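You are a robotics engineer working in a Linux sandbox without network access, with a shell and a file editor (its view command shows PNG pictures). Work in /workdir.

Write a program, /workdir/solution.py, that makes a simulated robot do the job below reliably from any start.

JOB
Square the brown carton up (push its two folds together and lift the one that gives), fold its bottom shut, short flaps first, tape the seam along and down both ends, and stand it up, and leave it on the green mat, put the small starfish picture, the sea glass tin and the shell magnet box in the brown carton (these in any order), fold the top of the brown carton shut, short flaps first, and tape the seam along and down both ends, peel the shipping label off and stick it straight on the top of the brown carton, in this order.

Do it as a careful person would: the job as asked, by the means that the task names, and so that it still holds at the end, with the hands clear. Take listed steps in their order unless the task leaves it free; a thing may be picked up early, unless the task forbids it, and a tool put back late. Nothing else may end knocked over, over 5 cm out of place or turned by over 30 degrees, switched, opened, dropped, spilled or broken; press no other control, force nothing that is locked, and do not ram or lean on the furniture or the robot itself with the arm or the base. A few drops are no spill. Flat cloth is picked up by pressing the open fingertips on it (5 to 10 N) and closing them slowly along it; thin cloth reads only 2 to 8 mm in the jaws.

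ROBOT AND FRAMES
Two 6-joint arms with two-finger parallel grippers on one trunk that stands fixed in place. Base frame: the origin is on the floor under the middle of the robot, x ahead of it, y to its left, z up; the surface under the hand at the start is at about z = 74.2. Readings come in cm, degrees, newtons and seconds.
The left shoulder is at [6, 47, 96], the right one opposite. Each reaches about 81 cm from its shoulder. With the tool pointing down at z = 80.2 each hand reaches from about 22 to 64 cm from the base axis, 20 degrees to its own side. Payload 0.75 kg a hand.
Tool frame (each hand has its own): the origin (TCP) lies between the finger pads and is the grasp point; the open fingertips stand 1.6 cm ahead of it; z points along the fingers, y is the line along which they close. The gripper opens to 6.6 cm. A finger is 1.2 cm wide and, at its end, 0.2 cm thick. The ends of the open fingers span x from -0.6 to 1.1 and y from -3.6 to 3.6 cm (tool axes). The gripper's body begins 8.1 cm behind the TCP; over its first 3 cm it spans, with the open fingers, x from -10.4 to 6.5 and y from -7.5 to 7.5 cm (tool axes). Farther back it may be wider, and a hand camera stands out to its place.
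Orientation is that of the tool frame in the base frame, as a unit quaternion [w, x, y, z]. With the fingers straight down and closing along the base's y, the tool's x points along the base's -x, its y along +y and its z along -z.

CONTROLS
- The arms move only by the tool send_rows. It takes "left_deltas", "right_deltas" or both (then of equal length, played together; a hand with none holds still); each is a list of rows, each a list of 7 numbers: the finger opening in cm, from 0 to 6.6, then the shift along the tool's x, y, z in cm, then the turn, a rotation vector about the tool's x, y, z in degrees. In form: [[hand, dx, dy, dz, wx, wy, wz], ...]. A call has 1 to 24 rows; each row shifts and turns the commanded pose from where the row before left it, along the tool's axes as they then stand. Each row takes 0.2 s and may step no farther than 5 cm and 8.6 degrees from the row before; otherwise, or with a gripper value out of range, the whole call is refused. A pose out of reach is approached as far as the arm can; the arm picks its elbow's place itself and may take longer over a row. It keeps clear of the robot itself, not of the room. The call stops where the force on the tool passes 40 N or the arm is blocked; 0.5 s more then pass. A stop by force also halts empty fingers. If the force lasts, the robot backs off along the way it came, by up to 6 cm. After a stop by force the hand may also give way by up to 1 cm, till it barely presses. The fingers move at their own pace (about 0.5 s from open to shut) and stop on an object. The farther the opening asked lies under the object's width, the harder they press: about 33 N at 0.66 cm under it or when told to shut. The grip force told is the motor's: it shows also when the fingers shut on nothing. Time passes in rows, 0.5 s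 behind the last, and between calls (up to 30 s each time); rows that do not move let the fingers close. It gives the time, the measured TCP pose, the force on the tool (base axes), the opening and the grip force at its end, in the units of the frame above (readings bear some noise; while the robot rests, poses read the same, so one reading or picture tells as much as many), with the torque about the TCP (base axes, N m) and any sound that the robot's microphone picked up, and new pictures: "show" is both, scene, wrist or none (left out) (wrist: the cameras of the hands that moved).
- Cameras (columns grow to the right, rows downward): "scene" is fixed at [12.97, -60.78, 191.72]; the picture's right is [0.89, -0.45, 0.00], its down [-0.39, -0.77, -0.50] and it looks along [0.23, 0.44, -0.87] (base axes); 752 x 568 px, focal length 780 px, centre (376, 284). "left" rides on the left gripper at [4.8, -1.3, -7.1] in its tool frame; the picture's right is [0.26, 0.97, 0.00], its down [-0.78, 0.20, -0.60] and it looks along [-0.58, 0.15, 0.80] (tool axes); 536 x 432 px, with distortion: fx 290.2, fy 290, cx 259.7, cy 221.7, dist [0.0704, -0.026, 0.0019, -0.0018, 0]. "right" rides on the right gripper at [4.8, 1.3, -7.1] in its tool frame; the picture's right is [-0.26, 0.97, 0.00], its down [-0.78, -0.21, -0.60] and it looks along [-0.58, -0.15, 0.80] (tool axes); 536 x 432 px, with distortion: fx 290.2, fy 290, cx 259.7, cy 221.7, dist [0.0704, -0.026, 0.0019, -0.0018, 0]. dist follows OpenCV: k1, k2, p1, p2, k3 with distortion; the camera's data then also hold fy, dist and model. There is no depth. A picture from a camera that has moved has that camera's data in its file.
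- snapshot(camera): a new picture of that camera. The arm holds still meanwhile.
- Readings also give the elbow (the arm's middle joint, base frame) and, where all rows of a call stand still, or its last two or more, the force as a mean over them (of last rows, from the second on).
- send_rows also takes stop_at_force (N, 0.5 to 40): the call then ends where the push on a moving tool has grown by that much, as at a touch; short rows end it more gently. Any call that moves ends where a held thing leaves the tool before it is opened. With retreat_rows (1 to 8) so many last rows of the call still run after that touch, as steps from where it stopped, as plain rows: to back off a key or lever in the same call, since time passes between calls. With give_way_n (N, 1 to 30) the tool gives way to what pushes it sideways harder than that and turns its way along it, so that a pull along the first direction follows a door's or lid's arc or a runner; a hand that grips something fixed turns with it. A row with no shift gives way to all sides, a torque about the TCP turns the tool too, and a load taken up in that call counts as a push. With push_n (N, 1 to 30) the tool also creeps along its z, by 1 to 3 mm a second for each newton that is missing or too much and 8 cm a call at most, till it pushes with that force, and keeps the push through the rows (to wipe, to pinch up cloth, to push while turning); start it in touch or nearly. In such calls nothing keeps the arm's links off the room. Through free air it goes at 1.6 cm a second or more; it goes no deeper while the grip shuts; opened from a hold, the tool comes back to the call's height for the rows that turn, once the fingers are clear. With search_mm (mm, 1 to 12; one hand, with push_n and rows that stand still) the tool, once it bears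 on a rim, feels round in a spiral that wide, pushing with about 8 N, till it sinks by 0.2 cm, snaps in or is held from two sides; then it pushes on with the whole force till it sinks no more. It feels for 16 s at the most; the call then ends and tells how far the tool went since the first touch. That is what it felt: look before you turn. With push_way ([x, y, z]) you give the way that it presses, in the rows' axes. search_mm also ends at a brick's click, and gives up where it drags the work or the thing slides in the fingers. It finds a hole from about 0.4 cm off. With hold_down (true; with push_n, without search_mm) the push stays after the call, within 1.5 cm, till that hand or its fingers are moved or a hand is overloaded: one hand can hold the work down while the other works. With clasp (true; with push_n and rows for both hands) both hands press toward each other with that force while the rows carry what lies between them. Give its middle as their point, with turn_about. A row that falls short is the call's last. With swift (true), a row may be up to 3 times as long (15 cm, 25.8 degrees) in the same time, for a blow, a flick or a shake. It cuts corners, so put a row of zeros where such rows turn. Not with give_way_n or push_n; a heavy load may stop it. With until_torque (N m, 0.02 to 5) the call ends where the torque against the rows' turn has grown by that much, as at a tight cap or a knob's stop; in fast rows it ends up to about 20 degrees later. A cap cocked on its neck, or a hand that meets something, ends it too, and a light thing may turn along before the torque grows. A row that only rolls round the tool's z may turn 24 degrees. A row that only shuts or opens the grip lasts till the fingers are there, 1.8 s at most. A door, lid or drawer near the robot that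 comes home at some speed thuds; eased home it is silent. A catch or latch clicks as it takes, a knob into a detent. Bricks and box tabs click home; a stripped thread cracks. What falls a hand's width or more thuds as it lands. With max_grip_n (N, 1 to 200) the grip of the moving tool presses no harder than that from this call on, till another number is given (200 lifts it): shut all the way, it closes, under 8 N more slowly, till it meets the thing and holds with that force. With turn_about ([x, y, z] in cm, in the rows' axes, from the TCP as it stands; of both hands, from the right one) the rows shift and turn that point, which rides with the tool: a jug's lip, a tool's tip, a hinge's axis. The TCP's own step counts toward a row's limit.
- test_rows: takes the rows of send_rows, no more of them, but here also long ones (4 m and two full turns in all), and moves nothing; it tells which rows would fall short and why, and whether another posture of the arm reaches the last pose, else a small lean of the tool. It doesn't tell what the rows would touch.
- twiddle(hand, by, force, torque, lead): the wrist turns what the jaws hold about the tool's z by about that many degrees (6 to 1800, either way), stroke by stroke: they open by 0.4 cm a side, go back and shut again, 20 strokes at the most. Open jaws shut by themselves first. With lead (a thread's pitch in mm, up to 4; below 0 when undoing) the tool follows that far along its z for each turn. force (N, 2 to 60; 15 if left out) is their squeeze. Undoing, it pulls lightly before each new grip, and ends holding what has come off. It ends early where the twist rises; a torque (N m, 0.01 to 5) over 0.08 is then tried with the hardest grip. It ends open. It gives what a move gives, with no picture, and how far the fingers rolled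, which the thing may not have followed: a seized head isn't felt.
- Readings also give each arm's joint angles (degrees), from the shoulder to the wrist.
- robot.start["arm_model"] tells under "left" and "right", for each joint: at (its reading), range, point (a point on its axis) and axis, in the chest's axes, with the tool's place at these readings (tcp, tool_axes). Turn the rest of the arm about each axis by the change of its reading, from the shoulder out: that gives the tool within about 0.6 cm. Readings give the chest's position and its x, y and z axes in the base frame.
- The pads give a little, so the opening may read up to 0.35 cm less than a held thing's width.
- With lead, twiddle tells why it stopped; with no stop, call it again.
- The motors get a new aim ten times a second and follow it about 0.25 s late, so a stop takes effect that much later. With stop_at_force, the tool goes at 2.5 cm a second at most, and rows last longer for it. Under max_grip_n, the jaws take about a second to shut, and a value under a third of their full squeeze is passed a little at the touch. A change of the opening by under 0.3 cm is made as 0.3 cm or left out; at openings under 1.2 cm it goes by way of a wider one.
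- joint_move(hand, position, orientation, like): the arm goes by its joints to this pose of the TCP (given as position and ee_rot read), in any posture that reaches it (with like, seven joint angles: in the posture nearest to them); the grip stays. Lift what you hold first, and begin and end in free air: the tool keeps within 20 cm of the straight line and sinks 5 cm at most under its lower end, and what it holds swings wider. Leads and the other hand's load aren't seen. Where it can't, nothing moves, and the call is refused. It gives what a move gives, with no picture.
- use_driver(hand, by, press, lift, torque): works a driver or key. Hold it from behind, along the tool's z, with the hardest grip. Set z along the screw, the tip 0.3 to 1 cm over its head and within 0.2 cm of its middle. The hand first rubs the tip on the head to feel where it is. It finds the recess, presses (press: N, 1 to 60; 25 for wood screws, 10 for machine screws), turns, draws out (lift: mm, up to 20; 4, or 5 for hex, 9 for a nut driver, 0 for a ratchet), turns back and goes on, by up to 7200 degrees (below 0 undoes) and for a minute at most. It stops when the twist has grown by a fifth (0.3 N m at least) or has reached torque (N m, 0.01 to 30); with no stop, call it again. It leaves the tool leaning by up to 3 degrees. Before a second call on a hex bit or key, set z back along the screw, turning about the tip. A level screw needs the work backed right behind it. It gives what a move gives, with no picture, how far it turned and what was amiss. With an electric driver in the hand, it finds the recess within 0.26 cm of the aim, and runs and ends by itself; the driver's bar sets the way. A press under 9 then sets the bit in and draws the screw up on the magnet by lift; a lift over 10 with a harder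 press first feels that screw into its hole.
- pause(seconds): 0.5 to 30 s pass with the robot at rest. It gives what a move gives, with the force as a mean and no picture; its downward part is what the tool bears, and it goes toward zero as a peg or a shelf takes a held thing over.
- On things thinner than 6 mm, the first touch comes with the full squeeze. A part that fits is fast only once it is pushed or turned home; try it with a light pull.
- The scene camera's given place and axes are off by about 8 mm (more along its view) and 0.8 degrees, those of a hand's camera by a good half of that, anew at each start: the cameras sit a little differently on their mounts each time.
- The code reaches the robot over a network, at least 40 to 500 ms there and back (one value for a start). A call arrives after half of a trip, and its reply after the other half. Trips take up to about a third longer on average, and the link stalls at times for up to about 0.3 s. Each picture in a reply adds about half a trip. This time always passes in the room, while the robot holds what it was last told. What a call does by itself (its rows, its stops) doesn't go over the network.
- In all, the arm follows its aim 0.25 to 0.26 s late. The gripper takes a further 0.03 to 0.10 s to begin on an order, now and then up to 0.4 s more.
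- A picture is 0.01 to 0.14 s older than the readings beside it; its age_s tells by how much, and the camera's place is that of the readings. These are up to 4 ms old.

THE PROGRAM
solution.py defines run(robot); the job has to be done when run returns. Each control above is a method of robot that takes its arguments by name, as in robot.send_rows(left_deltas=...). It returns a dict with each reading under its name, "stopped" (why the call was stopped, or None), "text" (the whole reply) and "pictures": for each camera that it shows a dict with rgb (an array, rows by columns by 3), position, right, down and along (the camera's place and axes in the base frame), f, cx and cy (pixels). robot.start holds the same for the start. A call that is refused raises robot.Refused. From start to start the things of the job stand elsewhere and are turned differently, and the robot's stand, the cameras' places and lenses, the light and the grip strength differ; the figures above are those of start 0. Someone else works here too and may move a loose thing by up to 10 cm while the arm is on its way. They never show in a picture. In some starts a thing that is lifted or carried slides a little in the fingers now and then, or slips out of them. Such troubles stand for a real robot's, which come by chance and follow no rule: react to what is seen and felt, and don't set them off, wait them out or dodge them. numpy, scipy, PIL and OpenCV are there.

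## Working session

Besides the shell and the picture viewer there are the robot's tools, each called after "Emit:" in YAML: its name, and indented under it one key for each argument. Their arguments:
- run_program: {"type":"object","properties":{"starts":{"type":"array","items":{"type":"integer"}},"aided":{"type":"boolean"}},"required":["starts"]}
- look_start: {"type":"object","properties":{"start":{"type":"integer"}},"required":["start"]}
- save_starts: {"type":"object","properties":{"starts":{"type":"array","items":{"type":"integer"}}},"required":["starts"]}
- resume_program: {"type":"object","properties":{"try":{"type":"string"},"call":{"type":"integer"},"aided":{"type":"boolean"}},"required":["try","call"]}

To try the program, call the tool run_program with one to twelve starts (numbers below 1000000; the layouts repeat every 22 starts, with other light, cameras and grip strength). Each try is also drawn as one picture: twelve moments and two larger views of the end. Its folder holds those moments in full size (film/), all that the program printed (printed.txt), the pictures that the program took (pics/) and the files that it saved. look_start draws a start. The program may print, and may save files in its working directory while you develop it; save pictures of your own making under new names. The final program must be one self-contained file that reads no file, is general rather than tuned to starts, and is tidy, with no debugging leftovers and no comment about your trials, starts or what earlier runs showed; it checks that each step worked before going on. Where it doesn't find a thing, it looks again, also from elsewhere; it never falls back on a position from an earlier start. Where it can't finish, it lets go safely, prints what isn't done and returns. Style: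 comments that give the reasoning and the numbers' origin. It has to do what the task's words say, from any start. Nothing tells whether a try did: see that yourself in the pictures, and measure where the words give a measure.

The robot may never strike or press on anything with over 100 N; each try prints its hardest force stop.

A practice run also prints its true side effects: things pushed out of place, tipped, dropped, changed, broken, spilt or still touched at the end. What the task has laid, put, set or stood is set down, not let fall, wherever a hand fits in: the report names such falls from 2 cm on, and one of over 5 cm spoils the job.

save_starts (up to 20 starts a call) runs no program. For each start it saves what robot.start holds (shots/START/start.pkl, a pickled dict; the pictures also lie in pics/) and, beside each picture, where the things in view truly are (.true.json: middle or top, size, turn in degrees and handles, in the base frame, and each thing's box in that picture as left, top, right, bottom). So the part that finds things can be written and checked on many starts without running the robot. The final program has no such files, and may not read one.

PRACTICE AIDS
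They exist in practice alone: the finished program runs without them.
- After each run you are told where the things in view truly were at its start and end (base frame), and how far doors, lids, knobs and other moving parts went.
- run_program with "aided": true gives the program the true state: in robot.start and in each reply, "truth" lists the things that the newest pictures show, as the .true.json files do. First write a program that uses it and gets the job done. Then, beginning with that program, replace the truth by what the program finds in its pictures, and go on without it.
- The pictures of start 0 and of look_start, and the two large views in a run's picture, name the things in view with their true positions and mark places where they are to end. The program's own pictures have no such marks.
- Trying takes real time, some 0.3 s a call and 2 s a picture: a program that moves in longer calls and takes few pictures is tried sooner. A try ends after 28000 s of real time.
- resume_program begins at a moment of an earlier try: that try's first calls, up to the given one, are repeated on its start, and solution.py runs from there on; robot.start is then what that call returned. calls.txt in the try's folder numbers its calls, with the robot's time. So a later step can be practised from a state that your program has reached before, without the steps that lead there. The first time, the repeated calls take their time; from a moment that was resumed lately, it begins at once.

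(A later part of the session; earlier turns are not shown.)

```bash
cd /workdir && wc -l src/*.py dev/*.py && cat src/a_geom.py
```

```text
   112 src/a_geom.py
   353 src/b_arm.py
   139 src/c_view.py
   124 src/d_things.py
    96 src/e_calib.py
   190 src/f_sight.py
   133 src/g_square.py
   187 src/h_close.py
    49 dev/base0.py
    53 dev/dry.py
     4 dev/dry_a.py
    15 dev/e1.py
    19 dev/e2.py
    13 dev/e3.py
    21 dev/e4.py
    21 dev/e5.py
    17 dev/e6.py
    26 dev/e7.py
    19 dev/e8.py
     5 dev/ed.py
   114 dev/harness.py
    65 dev/harness_old.py
    18 dev/ikgun.py
    19 dev/jfit.py
    18 dev/kfit.py
   259 dev/lib.py
    15 dev/mont.py
    16 dev/v.py
    74 dev/x0.py
     4 dev/x1.py
    16 dev/x2.py
    16 dev/x3.py
    18 dev/x4.py
    31 dev/x5.py
    10 dev/y1.py
  2289 total
import numpy as np
import cv2
from scipy.spatial.transform import Rotation

# ----------------------------------------------------------------------------
# Geometry.  Lengths are in cm, angles in degrees, poses are 4 x 4 matrices.
# ----------------------------------------------------------------------------
X, Y, Z = np.eye(3)
SIGNS = np.array([(a, b, c) for a in (-1, 1) for b in (-1, 1) for c in (-1, 1)])
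inv = np.linalg.inv
norm = np.linalg.norm


class Trouble(Exception):
    """A step did not work."""


def vec(*a):
    return np.array(a, float)


def unit(v):
    return np.asarray(v, float) / norm(v)


def cos(deg):
    return np.cos(np.radians(deg))


def sin(deg):
    return np.sin(np.radians(deg))


def wrap(deg, period=360):
    return (deg + period / 2) % period - period / 2


def heading(v):
    return np.degrees(np.arctan2(v[1], v[0]))


def rot(axis, deg):
    return rot_exp(unit(axis) * deg)


def rot_exp(w):
    return cv2.Rodrigues(np.radians(np.asarray(w, float)))[0]


def rot_log(R):
    return np.degrees(Rotation.from_matrix(R).as_rotvec())


def axes(z, x=None, y=None):
    """The rotation with this z axis and with x (or y) as near to the given one as can be."""
    z = unit(z)
    x = unit(np.cross(y, z)) if x is None else unit(x - z * (x @ z))
    return np.column_stack([x, np.cross(z, x), z])


def pose(p=(0, 0, 0), R=np.eye(3)):
    M = np.eye(4)
    M[:3, :3], M[:3, 3] = R, p
    return M


def place(M, p):
    return np.asarray(p, float) @ M[:3, :3].T + M[:3, 3]


def level_pose(x, y, turn, z=0.0):
    return pose((x, y, z), rot(Z, turn))


def block(M, half):
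    return place(M, SIGNS * half)


def shifted(M, d):
    return pose(M[:3, 3] + d, M[:3, :3])


def blend(A, B, t):
    return pose(A[:3, 3] * (1 - t) + B[:3, 3] * t, A[:3, :3] @ rot_exp(rot_log(A[:3, :3].T @ B[:3, :3]) * t))


def steps_between(A, B, step, turn):
    far, angle = norm(A[:3, 3] - B[:3, 3]), norm(rot_log(A[:3, :3].T @ B[:3, :3]))
    return int(max(1, np.ceil(far / step), np.ceil(angle / turn)))


def densify(paths, step, turn):
    """Fill in poses along paths of equal length, which stay in time with each other."""
    out = [[] for _ in paths]
    for i in range(len(paths[0]) - 1):
        n = max(steps_between(p[i], p[i + 1], step, turn) for p in paths)
        for o, p in zip(out, paths):
            o += [blend(p[i], p[i + 1], k / n) for k in range(1, n + 1)]
    return out


def solve(misses, start, scale, rounds=8):
    """Gauss-Newton: the numbers that make the misses least, where misses far over scale count little."""
    p = vec(*start)
    for _ in range(rounds):
        now = misses(p)
        slopes = np.array([(misses(p + d) - now) / 1e-5 for d in 1e-5 * np.eye(len(p))])
        weighted = slopes / (1 + (now / scale) ** 2)
        p = p - np.linalg.solve(weighted @ slopes.T + 1e-9 * np.eye(len(p)), weighted @ now)
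    return p
```

```bash
cd /workdir && cat src/b_arm.py
```

```text
# ----------------------------------------------------------------------------
# The arms: kinematics, collision model and a planner for moves in free air.
# Link lengths and ranges are those of robot.start["arm_model"].
# ----------------------------------------------------------------------------
TABLE = 74.0
LINKS = (((0, 0, 0), Z), ((0, 0, 0), Y), ((6, 0, 30), Y), ((0, 0, 20), Z), ((0, 0, 10), Y), ((0, 0, 10.5), Z))
LOW, HIGH = vec(-175, -104, 2, -175, -105, -175), vec(175, 70, 178, 175, 126, 175)
SWEEP = vec(1, 1, 0.8, 0.35, 0.4, 0.25)  # about the cm that the hand sweeps for a degree of each joint
GIVE = vec(0.33, 0.2, 0.22, 0.6, 0.3, 2.5)  # degrees that each joint yields to a N m (lag against torque read)
TIP = vec(0.25, 0, 1.6)  # middle of the fingertips, tool frame
PLINTH = (pose((-10, 0, 70)), vec(26, 70, 14))  # the robot's own platform


PARK = vec(-60, -15, 125, 0, 55, 0)  # beside the table, out of the scene camera's way


def tip_at(p, R):
    return pose(p - R @ TIP, R)


def pointing(toward, tilt, x):
    """Tool axes with the fingers tipped from straight down toward a level direction, and the camera's side at x."""
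    return axes(toward * sin(tilt) - Z * cos(tilt), x=x)


class Arm:
    def __init__(self, name):
        self.name = name
        self.side = 1 if name == "left" else -1
        self.shoulder = vec(6, 47 * self.side, 96)
        self.signs = vec(-1, 1, 1, -1, 1, -1) if name == "left" else np.ones(6)
        self.camera = pose((4.8, -1.26 * self.side, -7.14),
                           axes((-0.577, 0.153 * self.side, 0.802), x=vec(0.256 * self.side, 0.967, 0)))
        self.adjust(np.zeros(16))
        self.q = self.q_read = self.read = self.motors = self.told = self.sent = self.force = None
        self.width = self.grip = 6.6
        self.lean, self.trim = np.zeros(6), np.zeros(6)  # see command()
        self.push, self.point = np.zeros(3), TIP  # force to exert (base axes), and where (tool frame)
        self.weight, self.balance = 0.0, np.zeros(3)  # what the hand bears, and where (tool frame)
        self.load = np.zeros((0, 4))  # what the hand holds, as balls in the tool frame

    def adjust(self, errors):
        """Take on the calibration: what the joints' zeros, the shoulder and the camera's seat are off by."""
        self.zero = errors[:6]
        self.base = pose(self.shoulder + errors[6:9], rot_exp((*errors[9:11], 0)))
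        self.mount = pose(errors[11:14], rot_exp((*errors[14:], 0))) @ self.camera

    def take_reading(self, reply):
        w, x, y, z = reply[self.name + "_ee_rot"]
        self.told = pose(reply[self.name + "_position"], Rotation.from_quat([x, y, z, w]).as_matrix())
        self.motors = np.delete(np.array(reply[self.name + "_joint angles"], float), 2)  # the third never turns
        self.q_read = self.motors + self.zero
        self.read = self.fk(self.q_read)
        self.force = np.array(reply[self.name + "_wrist_force"], float)
        self.width = reply[self.name + "_gripper_width"]

    @property
    def aim(self):
        return self.fk(self.q)

    def frames(self, Q):
        """Origins and axes of the six joints and of the tool, for each row of joint angles."""
        A = np.radians(np.atleast_2d(Q) * self.signs)
        p, R, out = np.tile(self.base[:3, 3], (len(A), 1)), np.tile(self.base[:3, :3], (len(A), 1, 1)), []
        for k, (offset, axis) in enumerate(LINKS):
            p = p + R @ vec(*offset)
            R = R @ Rotation.from_rotvec(A[:, k:k + 1] * axis).as_matrix()
            out.append((p, R))
        return out + [(p + 9.5 * R[:, :, 2], R)]

    def fk(self, q):
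        p, R = self.frames(q)[-1]
        return pose(p[0], R[0])

    def ik(self, M):
        """Both elbow-up solutions (wrist flipped or not), and the reach that is left over."""
        M = inv(self.base) @ M
        w = M[:3, 3] - 20 * M[:3, 2]
        upper, fore, kink = np.hypot(6, 30), 30.0, heading((30, 6))
        d = np.clip(norm(w), 5, upper + fore - 1e-3)
        waist = heading(w)
        bend = np.degrees(np.arccos((d * d - upper ** 2 - fore ** 2) / (2 * upper * fore)))
        lift = np.degrees(np.arccos((d * d + upper ** 2 - fore ** 2) / (2 * upper * d)))
        shoulder, elbow = heading((w[2], norm(w[:2]))) - lift - kink, bend + kink
        W = (rot(Z, waist) @ rot(Y, shoulder + elbow)).T @ M[:3, :3]
        a, b, c = heading(W[:2, 2]), np.degrees(np.arccos(np.clip(W[2, 2], -1, 1))), heading((-W[2, 0], W[2, 1]))
        wrists = ((a, b, c), (wrap(a + 180), -b, wrap(c + 180)))
        return [vec(waist, shoulder, elbow, *t) * self.signs for t in wrists], upper + fore - norm(w)

    def lag(self):
        """How far the working point is short of its aim."""
        return place(self.aim, self.point) - place(self.read, self.point)

    def follow(self, q, path):
        """Joint angles along the path, from q on, and their least margin to a limit in degrees."""
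        Q, margin = [], np.inf
        for M in path:
            options, spare = self.ik(M)
            q = min((q + wrap(s - q) for s in options), key=lambda s: np.abs(s - q).sum())
            margin = min(margin, (q - self.zero - LOW).min(), (HIGH - q + self.zero).min(), 5 * spare)
            Q.append(q)
        return np.array(Q), margin

    def posture(self, path):
        """Joint angles along a path in the wrist posture that keeps all of it in range, and their margin."""
        dense = [path[0]] + densify([path], 3, 6)[0]
        options = [self.follow(q, dense) for q in self.ik(path[0])[0]]
        return max(options, key=lambda o: 100 * min(o[1], 8) - np.abs((o[0][0] - self.q) * SWEEP).sum())

    def room(self, path, boxes):
        """The least room in cm, to joint limits or obstacles, that a path leaves all but the fingers."""
        Q, margin = self.posture(path)
        return min(margin / 4, self.clearance(Q, boxes, fingers=False).min())

    def command(self, q):
        """The pose to send so that the joints come to rest at q.

        Each joint stays behind its command by its friction, on the side that it last moved to, and
        the shoulder also sags with the arm's weight.  The figures are a fit to the joint readings
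        after free moves; uncorrected they come to 2 cm at full reach.  trim holds the remainder.
        """
        self.lean = np.clip(self.lean + (q - self.q) / 0.2, -1, 1)
        self.q = q
        f = self.frames(q)
        out = [(f[k][0][0] - self.shoulder) @ f[0][1][0, :, 0] for k in (2, 4, 6)]
        weight = vec(0.091, 0.1, 0.042) @ out  # N m at the shoulder, from elbow, wrist and tool
        friction = vec(0.12, 0.52 + 0.055 * weight, 0.36, 0.18, 0.2, 0.2)
        sag = vec(0, 0.145 * weight - 0.45, 0.1, 0, 0, 0)
        at = f[6][0][0] + np.array([self.point, self.balance]) @ f[6][1][0].T
        forces = np.array([self.push, self.weight * Z])
        torque = [(R[0] @ axis) @ np.cross(at - p[0], forces).sum(0) / 100 for (p, R), (_, axis) in zip(f, LINKS)]
        motors = q - self.zero + self.lean * friction - sag + self.trim + GIVE * self.signs * torque
        return pose(self.shoulder) @ inv(self.base) @ self.fk(motors)

    def balls(self, Q):
        """Centres and radii of balls that cover fingers, gripper, cameras, load and links."""
        w = self.grip / 2
        hand = [(x, s * (w + y), z, r) for s in (-1, 1)
                for x, y, z, r in ((0.25, 0.2, 1, 0.7), (0, 0.7, -1.5, 1.2), (0, 1.3, -5, 2))]
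        hand += [(0, y, -10.3, 2.6) for y in (-5, 0, 5)]
        hand += [(-7.6, 0, -10.6, 3.2), (-4, 0, -12, 2.5), (4.8, 0, -8.8, 2.4), (0, 0, -14.5, 3.6), (0, 0, -20, 4)]
        hand = np.vstack([hand, self.load])
        f = self.frames(Q)
        centres, radii = [f[6][0][:, None] + np.einsum("nij,kj->nki", f[6][1], hand[:, :3])], list(hand[:, 3])
        for a, b, shares, r in ((2, 4, (0, 0.2, 0.4, 0.6, 0.8), 4), (1, 2, (0.4, 0.7), 5)):
            centres.append(np.stack([f[a][0] * (1 - t) + f[b][0] * t for t in shares], 1))
            radii += [r] * len(shares)
        return np.concatenate(centres, 1), np.array(radii)

    def shape(self):
        """Corners of convex parts that cover the arm as it stands: the two fingers first."""
        f = [pose(p[0], R[0]) for p, R in self.frames(self.q_read)]
        fingers = [np.vstack([block(f[6] @ pose((0.25, s * (self.width / 2 + 0.15), 1.5)), (1.0, 0.4, 0.3)),
                              block(f[6] @ pose((0, s * (self.width / 2 + 1.5), -6)), (2.8, 2.0, 0.1))]) for s in (-1, 1)]
        hand = [block(f[6] @ pose((x, 0, z)), half) for x, z, half in
                ((0, -9.5, (3.5, 8, 3.5)), (-2, -11.5, (9.5, 3.5, 4)), (0, -18, (4, 4.5, 6)))]
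        return fingers + hand + [np.vstack([block(f[a], 4.5), block(f[b], 5.5)]) for a, b in ((4, 2), (2, 1))]

    def clearance(self, Q, boxes, other=None, fingers=True):
        """Free space round the arm for each row of joint angles; boxes are (pose, half sizes)."""
        P, r = self.balls(Q)
        P, r = (P, r) if fingers else (P[:, 6:], r[6:])
        free = (P[..., 2] - TABLE - r).min(1)
        base = (pose(self.shoulder - Z * 6), vec(9, 9, 10))
        for M, half in [PLINTH, base] + boxes:
            e = np.abs((P - M[:3, 3]) @ M[:3, :3]) - half
            gaps = norm(np.maximum(e, 0), axis=-1) + np.minimum(e.max(-1), 0) - r
            free = np.minimum(free, gaps[:, :-2 if M is base[0] else None].min(1))  # the upper arm sits on the base
        if other:
            C, s = other.balls(other.q_read)
            free = np.minimum(free, (norm(P[:, :, None] - C[0], axis=-1) - r[:, None] - s).min((1, 2)) - 1.5)
        return free


def joint_line(corners, step):
    out = [corners[0][None]]
    for a, b in zip(corners, corners[1:]):
        out.append(np.linspace(a, b, int(np.abs((b - a) * SWEEP).sum() / step) + 2)[1:])
    return np.vstack(out)


def plan(start, goal, clearance, margin=3.0):
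    """Corners of a short joint path that keeps the margin, except close to its two ends."""
    ends = clearance(np.array([start, goal]))

    def is_free(corners):
        Q = joint_line(corners, 3)
        allowed = [c - 0.3 + 0.12 * np.abs((Q - q) * SWEEP).sum(1) for c, q in zip(ends, (start, goal))]
        return (clearance(Q) >= np.minimum(margin, np.minimum(*allowed))).all()

    if is_free([start, goal]):
        return [start, goal]
    rng = np.random.default_rng(0)
    for spread in (6, 12, 24, 48):
        detours = []
        for k in range(300):
            shares = [rng.uniform(0.2, 0.8)] if k % 2 else [rng.uniform(0, 0.3), rng.uniform(0.7, 1)]
            aside = spread * (rng.normal(size=6) / np.sqrt(SWEEP) - vec(0, 1, 0, 0, 0, 0))  # upward, on average
            vias = [start + (goal - start) * t + aside + rng.normal(size=6) * spread / 2 for t in shares]
            detours.append([start] + [np.clip(q, LOW + 8, HIGH - 8) for q in vias] + [goal])
        for corners in sorted(detours, key=lambda c: norm(np.diff(c, axis=0) * SWEEP, axis=1).sum()):
            if is_free(corners):
                return corners
    raise Trouble("no free way for the arm")


class Mover:
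    """Moves both arms to poses in the base frame."""

    def __init__(self, robot):
        self.robot = robot
        self.left, self.right = self.arms = Arm("left"), Arm("right")
        self.heard = ""  # the sounds since a step last cleared this
        self.take(robot.start)
        for arm in self.arms:
            arm.q = arm.q_read

    def take(self, reply):
        self.reply = reply
        self.heard += "".join(line for line in reply.get("text", "").splitlines() if line.startswith("heard"))
        for arm in self.arms:
            arm.take_reading(reply)

    def other(self, arm):
        return self.left if arm is self.right else self.right

    def obstacles(self):
        return []

    def anchor(self, arm):
        """Rows are relative, so the commanded pose has to be known: a joint move in place sets it."""
        arm.q, arm.trim = arm.q_read, np.zeros(6)
        arm.sent = arm.command(arm.q)
        x, y, z, w = Rotation.from_matrix(arm.sent[:3, :3]).as_quat().tolist()
        try:
            self.take(self.robot.joint_move(hand=arm.name, position=arm.sent[:3, 3].tolist(), orientation=[w, x, y, z],
                                            like=np.insert(arm.motors, 2, 0).tolist()))
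        except self.robot.Refused:
            arm.sent = arm.told

    def play(self, tracks, push=None, **options):
        """Play joint paths of equal length, {arm: rows of joint angles}; push ramps to {arm: force}."""
        arms, done, count = list(tracks), 0, len(next(iter(tracks.values())))
        ramps = {arm: np.linspace(arm.push, force, count + 1)[1:] for arm, force in (push or {}).items()}
        while done < count:
            rows, index = {arm: [] for arm in arms}, []
            for k in range(done, count):
                if len(index) > 21:  # a call takes 24 rows, and a step may have to be split in three
                    break
                for arm, ramp in ramps.items():
                    arm.push = ramp[k]
                split = densify([[arm.sent, arm.command(tracks[arm][k])] for arm in arms], 4.9, 8.4)
                for arm, poses in zip(arms, split):
                    for M in poses:
                        D, arm.sent = inv(arm.sent) @ M, M
                        rows[arm].append([float(arm.grip), *D[:3, 3].tolist(), *rot_log(D[:3, :3]).tolist()])
                index += [k] * len(split[0])
            self.take(self.robot.send_rows(**{arm.name + "_deltas": rows[arm] for arm in arms}, **options))
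            done, stopped = index[-1] + 1, self.reply["stopped"]
            if stopped:
                for arm in arms:
                    arm.q, arm.sent = arm.q_read, arm.told
                if "held thing left" not in stopped:
                    raise Trouble("the arm was stopped: " + stopped)
                # That stop also comes when card slips out from between open fingers; the steps check their holds.
                done = int(np.argmin(sum(np.abs((tracks[arm][:done] - arm.q) * SWEEP).sum(1) for arm in arms))) + 1
                done = min(max(done, index[0] + 1), count - 1) if index[0] < count - 1 else count
            elif "out of reach" in self.reply["text"]:
                for arm in arms:
                    self.anchor(arm)
                    if norm(arm.read[:3, 3] - arm.fk(tracks[arm][done - 1])[:3, 3]) > 3:
                        raise Trouble("a pose was out of reach")
                    arm.q = tracks[arm][done - 1]

    def go(self, paths, step=2.0, turn=6.0, **options):
        """Straight moves through {arm: pose or list of poses}; step and turn are those of one row."""
        lists = [[arm.aim] + (p if isinstance(p, list) else [p]) for arm, p in paths.items()]
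        tracks = {}
        for arm, path in zip(paths, densify(lists, step, turn)):
            tracks[arm], margin = arm.follow(arm.q, path)
            if margin < 0:
                raise Trouble("the path is out of the %s arm's range" % arm.name)
        self.play(tracks, **options)

    def nudge(self, arm, d, step=1.0):
        self.go({arm: shifted(arm.aim, d)}, step)

    def settle(self, *arms, within=0.2):
        """In free air: take out what the readings show to be left of the lag."""
        for _ in range(3):
            off = [arm for arm in arms if norm(arm.read[:3, 3] - arm.aim[:3, 3]) > within]
            if not off:
                break
            for arm in off:
                miss = arm.q - arm.q_read
                arm.trim = np.clip(arm.trim + miss, -3, 3)
                arm.lean = np.clip(arm.lean + miss / 0.4, -1, 1)
            self.play({arm: [arm.q] * 2 for arm in off})

    def press(self, forces, rows=5, **options):
        self.play({arm: np.array([arm.q] * rows) for arm in forces}, forces, **options)

    def feel(self, arm, way, reach, force=3.0, step=0.4):
        """Step along a way till something pushes back; leaves the aim at the touch.  Returns how far it went."""
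        first, least = arm.aim, np.inf
        for k in range(1, int(reach / step) + 1):
            self.go({arm: shifted(first, way * step * k)}, step / 2)
            against = -arm.force @ way  # the joints' friction is in this too, so only its growth counts
            lag = arm.lag() @ way
            if against < least:
                least, free_lag = against, lag
            if against > least + force and lag > free_lag + 0.15:
                gone = step * k - (lag - free_lag)
                arm.q = arm.follow(arm.q, [shifted(first, way * gone)])[0][0]
                arm.push = arm.push + way * force
                return gone
        return None

    def set_grip(self, width, *arms, **options):
        for arm in arms:
            arm.grip = width
        self.play({arm: np.array([arm.q] * 3) for arm in arms}, **options)

    def travel(self, arm, goal, then=(), grip=None):
        """Go round all obstacles to joint angles, or to a pose in a posture that suits the poses to come."""
        if goal.ndim == 2:
            (goal, *_), margin = arm.posture([goal] + list(then))
            if margin < 0:
                raise Trouble("the path is out of the %s arm's range" % arm.name)
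        arm.grip, boxes = arm.grip if grip is None else grip, self.obstacles()
        Q = joint_line(plan(arm.q, goal, lambda Q: arm.clearance(Q, boxes, self.other(arm))), 0.6)
        p, R = arm.frames(Q)[-1]
        keep = [0]
        for k in range(1, len(Q) - 1):
            last = keep[-1]
            turned = np.trace(R[last].T @ R[k + 1]) < 1 + 2 * cos(7.3)
            if turned or norm(p[k + 1] - p[last]) > 3.5 or np.abs(Q[k + 1] - Q[last]).max() > 9:
                keep.append(k)
        arm.trim = arm.trim / 2
        self.play({arm: Q[keep[1:] + [len(Q) - 1]]})

    def approach(self, paths, grip):
        """Bring the hands to the first poses of {arm: path}."""
        for arm, path in paths.items():
            self.travel(arm, path[0], path[1:], grip)
        self.settle(*paths)

    def park(self, *arms):
        for arm in arms:
            if np.abs(arm.q - PARK).max() > 5:
                self.travel(arm, PARK)
```

```bash
cd /workdir && cat src/h_close.py && cat src/g_square.py
```

```text
# ----------------------------------------------------------------------------
# Folding an end of the carton shut and taping it.  Poses are in the frame of the
# rim: x along the seam, toward the right arm's end, and z up.
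# ----------------------------------------------------------------------------
ROLLER = vec(14.15, -5.1, 76.9)  # in the gun's frame; its radius is 1.2
# Gripped at the root of the handle, by its centre of weight, the gun does not swivel in the fingers.
GUN_GRIP = pose((-3.5, -1.7, 76.6), pointing(X, 10, X))
GUN_BALLS = np.array([(3.9, 0.8, 76.9, 6.3), (*ROLLER, 2.8), (10, -3, 76.9, 3.5)] + [(x, -1.7, 76.9, 2) for x in (-8, -11, -14)])


class Closing(Squaring):
    def short_flap_pose(self, carton, arm, angle, skew=90, up=0):
        along, inward = vec(cos(skew), sin(skew), 0) * arm.side, vec(sin(skew), -cos(skew), 0) * arm.side
        hinge = -arm.side * HALF_LONG * X - 2.3 * along - 0.4 * Z
        radius, back = np.interp(angle, (0, 90), (5.3, 4.5)), np.interp(angle, (0, 45, 70), (0, -0.5, 0.3))
        tip = hinge + radius * (Z * cos(angle) + inward * sin(angle)) + back * (Z * sin(angle) - inward * cos(angle))
        # Off the middle and leaning 22 degrees along the flap, the hand's body stays clear of both long flaps.
        fingers = pointing(inward, np.interp(angle, (0, 90), (3, 12)), along)[:, 2] - along * sin(22)
        return carton.rim @ tip_at(tip + up * Z, axes(fingers, x=along))

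    def fold_short_flaps(self):
        """A flap springs back by about 55 degrees, and the long flaps jam on it unless it rests near 90."""
        def paths_for(carton):
            return {arm: [self.short_flap_pose(carton, arm, *state) for state in
                          [(0, carton.skew, 4.5), (0, carton.skew), (0, 92)] + [(a,) for a in (12, 25, 40, 55, 70, 90, 110, 125, 140)]]
                    for arm in self.arms}

        paths = self.reach_for_carton(paths_for, 4.5)
        self.go({arm: path[1] for arm, path in paths.items()}, 1)
        # Pinched and turned, the two flaps pull the carton square; once they are folded in they keep it so.
        self.set_grip(0, *self.arms, max_grip_n=10)
        self.go({arm: path[2] for arm, path in paths.items()}, 1, 2)
        self.go({arm: path[3:9] for arm, path in paths.items()}, 0.7)
        along = self.carton.frame[:3, 0]
        self.go({arm: path[9:] for arm, path in paths.items()}, 0.5,
                push={arm: -4 * arm.side * along - 3.5 * Z for arm in self.arms})
        self.settle(*self.arms, within=0.5)
        self.go({arm: path[10:4:-1] + [shifted(path[5], 7 * Z)] for arm, path in paths.items()}, 1,
                push={arm: 0 * Z for arm in self.arms})
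        self.carton = self.carton.but(skew=90, flaps=(85, 85, *self.carton.flaps[2:]))

    def long_flap_pose(self, carton, arm, angle, back=0.5):
        inward = -arm.side * Y
        tip = -inward * HALF_SHORT + 5.5 * (Z * cos(angle) + inward * sin(angle)) + back * (Z * sin(angle) - inward * cos(angle))
        toward = rot(Z, 60) @ inward if arm is self.left else inward  # the left arm comes from the carton's end
        return carton.rim @ tip_at(tip, pointing(toward, np.interp(angle, (0, 90), (45, 40)), -arm.side * Z))

    def fold_long_flaps(self):
        """Both at once, so that the pushes cancel.  False if they jam on a short flap."""
        def paths_for(carton):
            first = min(carton.flaps[2:])
            return {arm: [self.long_flap_pose(carton, arm, first, 3)]
                    + [self.long_flap_pose(carton, arm, a) for a in (first, first / 2 + 5, 22, 35, 50, 65, 78, 90)]
                    for arm in self.arms}

        paths = self.reach_for_carton(paths_for, 0)
        self.go({arm: path[1:5] for arm, path in paths.items()}, 0.5)
        if (self.right.lag() - self.left.lag()) @ self.carton.frame[:3, 1] > 2.2:
            self.go({arm: path[3::-1] for arm, path in paths.items()}, 1)
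            return False
        self.go({arm: path[5:] for arm, path in paths.items()}, 0.5, push={arm: -4 * Z for arm in self.arms})
        self.carton = self.carton.but(flaps=(90,) * 4)
        return True

    def fold_shut(self):
        """Ends with the left hand holding both long flaps down, one fingertip on each."""
        left, right = self.arms
        for _ in range(3):
            self.fold_short_flaps()
            if self.fold_long_flaps():
                break
        else:
            raise Trouble("the flaps jam")
        self.press({right: -7 * Z})
        self.find_carton()
        rim = self.carton.rim
        self.go({left: shifted(left.aim, rim[:3, :3] @ vec(0, 3, 9))}, 1.5, push={left: 0 * Z})
        # Its flap has sprung up to 40 degrees; the outer fingertip takes it down again.
        path = [rim @ tip_at(vec(-7.5, y, z), pointing(X, 45, -Z)) for y, z in ((1.2, 8), (1.2, 3), (0.3, 1.5), (0, 0.4))]
        left.grip = 6.6
        self.go({left: path[0]})
        self.settle(left)
        self.go({left: path[1]}, 0.7)
        # 20 N, at a friction of 0.3, keep the carton from sliding under the roller and the tape's pull.
        self.go({left: path[2:]}, 0.4, push={left: -20 * Z})
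        self.go({right: shifted(right.aim, rim[:3, :3] @ vec(0, -4, 5))}, 1.5, push={right: 0 * Z})

    def hold_gun(self, grip):
        """Tell the right arm what it holds: grip is the tool's pose in the gun's frame, or None."""
        right, self.gun_grip = self.right, grip
        if grip is None:
            right.load, right.point, right.weight = np.zeros((0, 4)), TIP, 0.0
        else:
            right.load = np.column_stack([place(inv(grip), GUN_BALLS[:, :3]), GUN_BALLS[:, 3]])
            right.point, right.weight, right.balance = place(inv(grip), ROLLER), 4.0, place(inv(grip), (2, -0.5, 76.9))

    def take_gun(self):
        right = self.right
        # The camera sees nothing beyond its own side of the hand, so the hand looks from a tipped pose.
        path = [pose((-2, -1.7, 91), pointing(X, 32, X)), shifted(GUN_GRIP, 7 * Z), shifted(GUN_GRIP, 3 * Z), GUN_GRIP]
        for _ in range(3):
            poses = self.reach_for(right, GUN, lambda M: [M @ P for P in path], 5)
            self.go({right: poses[1:3]}, 1.5)
            self.settle(right)
            self.go({right: poses[3]}, 0.7)
            self.settle(right)
            self.set_grip(0, right, max_grip_n=200)
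            if 1.6 < right.width < 2.7:
                self.gun_home = self.places.pop(GUN)
                self.hold_gun(inv(self.gun_home) @ shifted(right.aim, -Z * right.lag()[2]))
                self.nudge(right, 14 * Z, 1.5)
                return
            self.set_grip(5, right)
            self.go({right: poses[1]})
        raise Trouble("the tape gun could not be gripped")

    def put_gun_back(self):
        right = self.right
        down = self.gun_home @ self.gun_grip
        self.approach({right: [shifted(down, 10 * Z), down]}, 0)
        self.go({right: shifted(down, 1.5 * Z)}, 1)
        self.settle(right)
        self.go({right: down}, 0.4)
        self.hold_gun(None)
        self.set_grip(5, right)
        self.nudge(right, 9 * Z, 1.5)
        self.places[GUN] = self.gun_home

    def gun_pose(self, x, z, lean):
        """The tool's pose for the roller at x, z over the seam, and the gun leaning toward +x by so much."""
        R = rot(Y, lean) @ np.column_stack([-Z, X, -Y])
        return self.carton.rim @ pose(vec(x, 0, z) - R @ ROLLER, R) @ self.gun_grip

    def tape_seam(self):
        """Tape sticks only where the roller bears on it: up one end, along the top and down the other end."""
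        left, right = self.arms
        end, top = HALF_LONG + CARD + 1.2, CARD + 1.2  # of the roller's axis
        self.approach({right: [self.gun_pose(*p) for p in ((17, 4, 45), (end, -6, 45), (end, top, 0), (-end, top, -30), (-end, -6, -65), (-24, -4, -25))]}, 0)
        self.find_carton()
        self.look(right)
        rim = self.carton.rim

        def roll(points, push):
            self.go({right: [self.gun_pose(*p) for p in points]}, 0.45, 4, push={right: rim[:3, :3] @ vec(push[0], 0, push[1])})

        def touch(x, z, lean, way):
            self.go({right: self.gun_pose(x, z, lean)}, 1, 5)
            self.settle(right)
            gone = self.feel(right, rim[:3, :3] @ way, 4)
            if gone is None:
                raise Trouble("the roller did not meet the carton")
            return vec(x, 0, z) + gone * way

        self.heard = ""
        x = touch(end + 1.6, -5.5, 45, -X)[0]
        self.press({right: -5 * rim[:3, 0]})
        roll([(x, -4.5, 45)], (-5, 2))  # the tape pulls back with about 3 N as it comes off the roll
        roll([(x, 0, 45)], (-4, 3))
        roll([(x - 0.35, top - 0.35, 25)], (-3, -1))
        roll([(x - 1.2, top, 0), (x - 3, top, -15)], (-3, -6))
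        roll([(1, top, -15)], (-3, -6))

        # Half the seam is enough to keep the flaps shut.  The left hand makes way, and holds beside the tape.
        side = [rim @ tip_at(vec(x, y, z), pointing(unit((1, -1, 0)), 45, -Z)) for x, y, z in ((-6, 9, 7), (0, 5.5, 4), (0, 5.5, 0.4))]
        self.go({left: shifted(left.aim, rim[:3, :3] @ vec(-4, 0, 6))}, 1, push={left: 0 * Z})
        left.grip = 0
        self.go({left: side[:2]})
        self.settle(left)
        self.go({left: side[2]}, 0.7)
        self.press({left: -14 * Z})

        roll([(-5, top, -15), (1.2 - end, top, -35)], (-3, -6))
        roll([(0.35 - end, top - 0.35, -50)], (-1, -4))
        roll([(-end - 1, -0.5, -65)], (0, 0))
        x = touch(-end - 1, -0.6, -65, X)[0]
        roll([(x, -1.5, -65)], (5, -2))
        roll([(x, -6, -65)], (5, -3))
        # Tipped toward the blade and drawn away, the gun cuts the tape.
        roll([(x - 1, -6, -30)], (0, 0))
        for away in (4, 7, 10, 13):
            if "snap" not in self.heard:
                roll([(x - away, -6 + away / 5, -25)], (0, 0))
        self.go({right: shifted(right.aim, 12 * Z - 2 * rim[:3, 0]), left: side[0]}, push={left: 0 * Z})
        if "rip" not in self.heard or "snap" not in self.heard:
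            raise Trouble("the tape did not come off the roll, or was not cut")


# ----------------------------------------------------------------------------
# Squaring the carton up and standing it on its top flaps.
# ----------------------------------------------------------------------------
SPRUNG = 76  # the skew that the carton keeps by itself


class Squaring(Sight):
    def reach_for_carton(self, paths_for, grip, **loose):
        """Bring the hands to the paths for the carton; it may be moved meanwhile, so look again from there."""
        for _ in range(4):
            self.approach(paths_for(self.carton), grip)
            if self.find_carton(**loose) < 1.5:
                paths = paths_for(self.carton)
                self.go({arm: path[0] for arm, path in paths.items()}, 1)
                return paths
        raise Trouble("the carton does not stay in its place")

    def squaring_paths(self, carton):
        """Fingertip poses, in a frame under the middle of the lower wall: the walls are 22 and 15 cm."""
        base = level_pose(carton.x, carton.y, carton.turn, MAT) @ pose(-X * HALF_SHORT * cos(carton.skew))

        def at(x, z, tilt):
            return base @ tip_at(vec(x, 0, z), pointing(X, tilt, -Y))

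        def fold(angle, out=0.0):  # the right fold swings round the lower wall's right edge
            radius = np.interp(angle, (2, 10, 30), (15.3, 15.0, 14.4)) + out
            return at(11 + radius * cos(angle), 0.4 + radius * sin(angle), np.interp(angle, (10, 45), (-25, -45)))

        first = carton.skew if carton.skew > 8 else 2
        # The left fingertip stands on the mat; its hand leans back before the left wall rises against it.
        left = [at(-13, 7, 30), at(-12.5, 1.5, 30), at(-12.3, 0, 30), at(-11.3, 0, 30)]
        right = [shifted(fold(first, 2), 6 * Z), shifted(fold(first, 1.5), Z), fold(first, 1.2), fold(first)]
        for angle in np.interp(range(7), (0, 1, 2, 6), (first + 8, first + 17, first + 27, 92)):
            left.append(at(-11.2, 0, np.interp(angle, (50, 92), (30, 45))))
            right.append(fold(angle))
        # Let go at 90 degrees it would fall flat again.  Folded on to 130 it springs back to about 76.
        for angle in (6, 12, 20, 28, 37, 45, 30, 15, 5, 0):
            left.append(at(11 - 21.9 * cos(angle), 0.4 + 21.9 * sin(angle), 45 + angle / 4))
            right.append(at(10.7, 15, -45 - angle / 4))
        left += [at(-12.5, 2, 45), at(-15, 8, 45)]
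        right += [at(14.7, 15.3, -45), at(20.7, 19, -45)]
        return {self.left: left, self.right: right}

    def slide_flat_carton(self):
        """Slide it under two fingertips to where both hands have room to square it up."""
        def room(carton):
            paths = [(arm, path[2:13:2]) for arm, path in self.squaring_paths(carton).items()]
            paths.append((self.left, self.standing_path(carton.squared(SPRUNG))[:2]))
            return min(arm.room(path, self.things()) for arm, path in paths)

        def paths_for(carton):
            return {arm: [level_pose(carton.x, carton.y, carton.turn) @ tip_at(vec(x, 0, z), pointing(X, tilt, -Y))
                          for z in (82, 77, MAT + 0.9)] for arm, x, tilt in ((self.left, -12, 25), (self.right, 11, -15))}

        places = [self.carton.but(x=43 + dx, y=-8.5 + dy, turn=-100) for dx in (0, 2, -2) for dy in (0, -2, 2, -4, 4)]
        goal = max(places, key=lambda carton: min(room(carton), 1.5))
        for _ in range(3):
            if norm(vec(self.carton.x - goal.x, self.carton.y - goal.y)) < 1.5 and abs(self.carton.turn - goal.turn) < 4:
                break
            paths, ends = self.reach_for_carton(paths_for, 0), paths_for(goal)
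            self.go({arm: path[1:] for arm, path in paths.items()}, 1)
            self.press({arm: -8 * Z for arm in self.arms})
            self.go({arm: path[2] for arm, path in ends.items()}, 1, 2)
            self.go({arm: path[1::-1] for arm, path in ends.items()}, 1, push={arm: 0 * Z for arm in self.arms})
            self.find_carton(goal)

    def square_up(self):
        left, right = self.arms
        for force in (22, 27, 30):
            if self.carton.skew < 8:
                self.slide_flat_carton()
            paths = self.reach_for_carton(self.squaring_paths, 0)
            along = self.carton.frame[:3, 0] * (force if self.carton.skew < 12 else 3)

            def run(first, last, step, **options):
                self.go({arm: path[first:last + 1] for arm, path in paths.items()}, step, **options)

            run(1, 1, 1)
            self.settle(left, right)
            run(2, 2, 0.4, push={left: -4 * Z})
            self.settle(right)
            run(3, 3, 0.4)
            # Nearly flat, the carton only starts to open under about 20 N; lifted without that it tips as a plank.
            self.press({left: along - 4 * Z, right: -along})
            run(4, 4, 0.4)
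            run(5, 6, 0.7, push={left: along / 10 - 2 * Z, right: -along / 10})
            run(7, 10, 0.7, push={left: 0 * Z, right: 0 * Z})
            run(11, 22, 0.7)
            self.carton = self.carton.squared(SPRUNG)
            self.park(right, left)
            self.find_carton(skew=30)
            if self.carton.skew > 60:
                return
        raise Trouble("the carton did not square up")

    def taping_place(self, stance):
        """Where the right arm reaches along the whole seam with the gun: across its line of reach."""
        return Carton(stance, max(40, self.mat[0, 3] - 4), -4, -52)

    def standing_path(self, carton):
        goal = self.taping_place("on flaps")
        at = vec(HALF_SHORT * cos(carton.skew) - 3, HALF_SHORT * sin(carton.skew) + CARD / 2, HALF_WALL + FLAP - 2)
        R = axes((sin(30), 0, -cos(30)), x=-X)
        # The hand comes in sloping by 12 degrees, which keeps the wrist off the robot's platform.
        reach = [carton.frame @ pose(at + back * Z, rot(X, -12) @ R) for back in (5, 0)]
        # The carton hangs from the flap's crease and droops, so it is carried high until it is upright.
        return reach + [shifted(blend(carton.frame, goal.frame, share), lift * Z) @ pose(at, R) for share, lift in
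                        ((0, 7), (0.2, 11), (0.4, 11), (0.6, 10), (0.8, 8), (1, 5), (1, 1.5), (1, -0.2))]

    def stand_on_top_flaps(self):
        """Take the upper bottom flap between the left fingers and swing the carton upright under it."""
        left = self.left
        for _ in range(3):
            path = self.reach_for_carton(lambda carton: {left: self.standing_path(carton)}, 4, skew=5)[left]
            self.go({left: path[1]}, 1)
            self.settle(left)
            self.set_grip(0, left, max_grip_n=200)
            if left.width > 0.12:
                break
            self.set_grip(4, left)
            self.go({left: path[0]})
        else:
            raise Trouble("the carton's flap could not be gripped")
        self.go({left: path[2:-1]}, 2, 5)
        self.settle(left)
        self.go({left: path[-1]}, 0.5)
        self.set_grip(4, left)
        self.go({left: left.aim @ pose(-7 * Z)})
        self.carton = self.taping_place("on flaps").but(skew=self.carton.skew)
        self.park(left)
        self.find_carton(skew=8)
```

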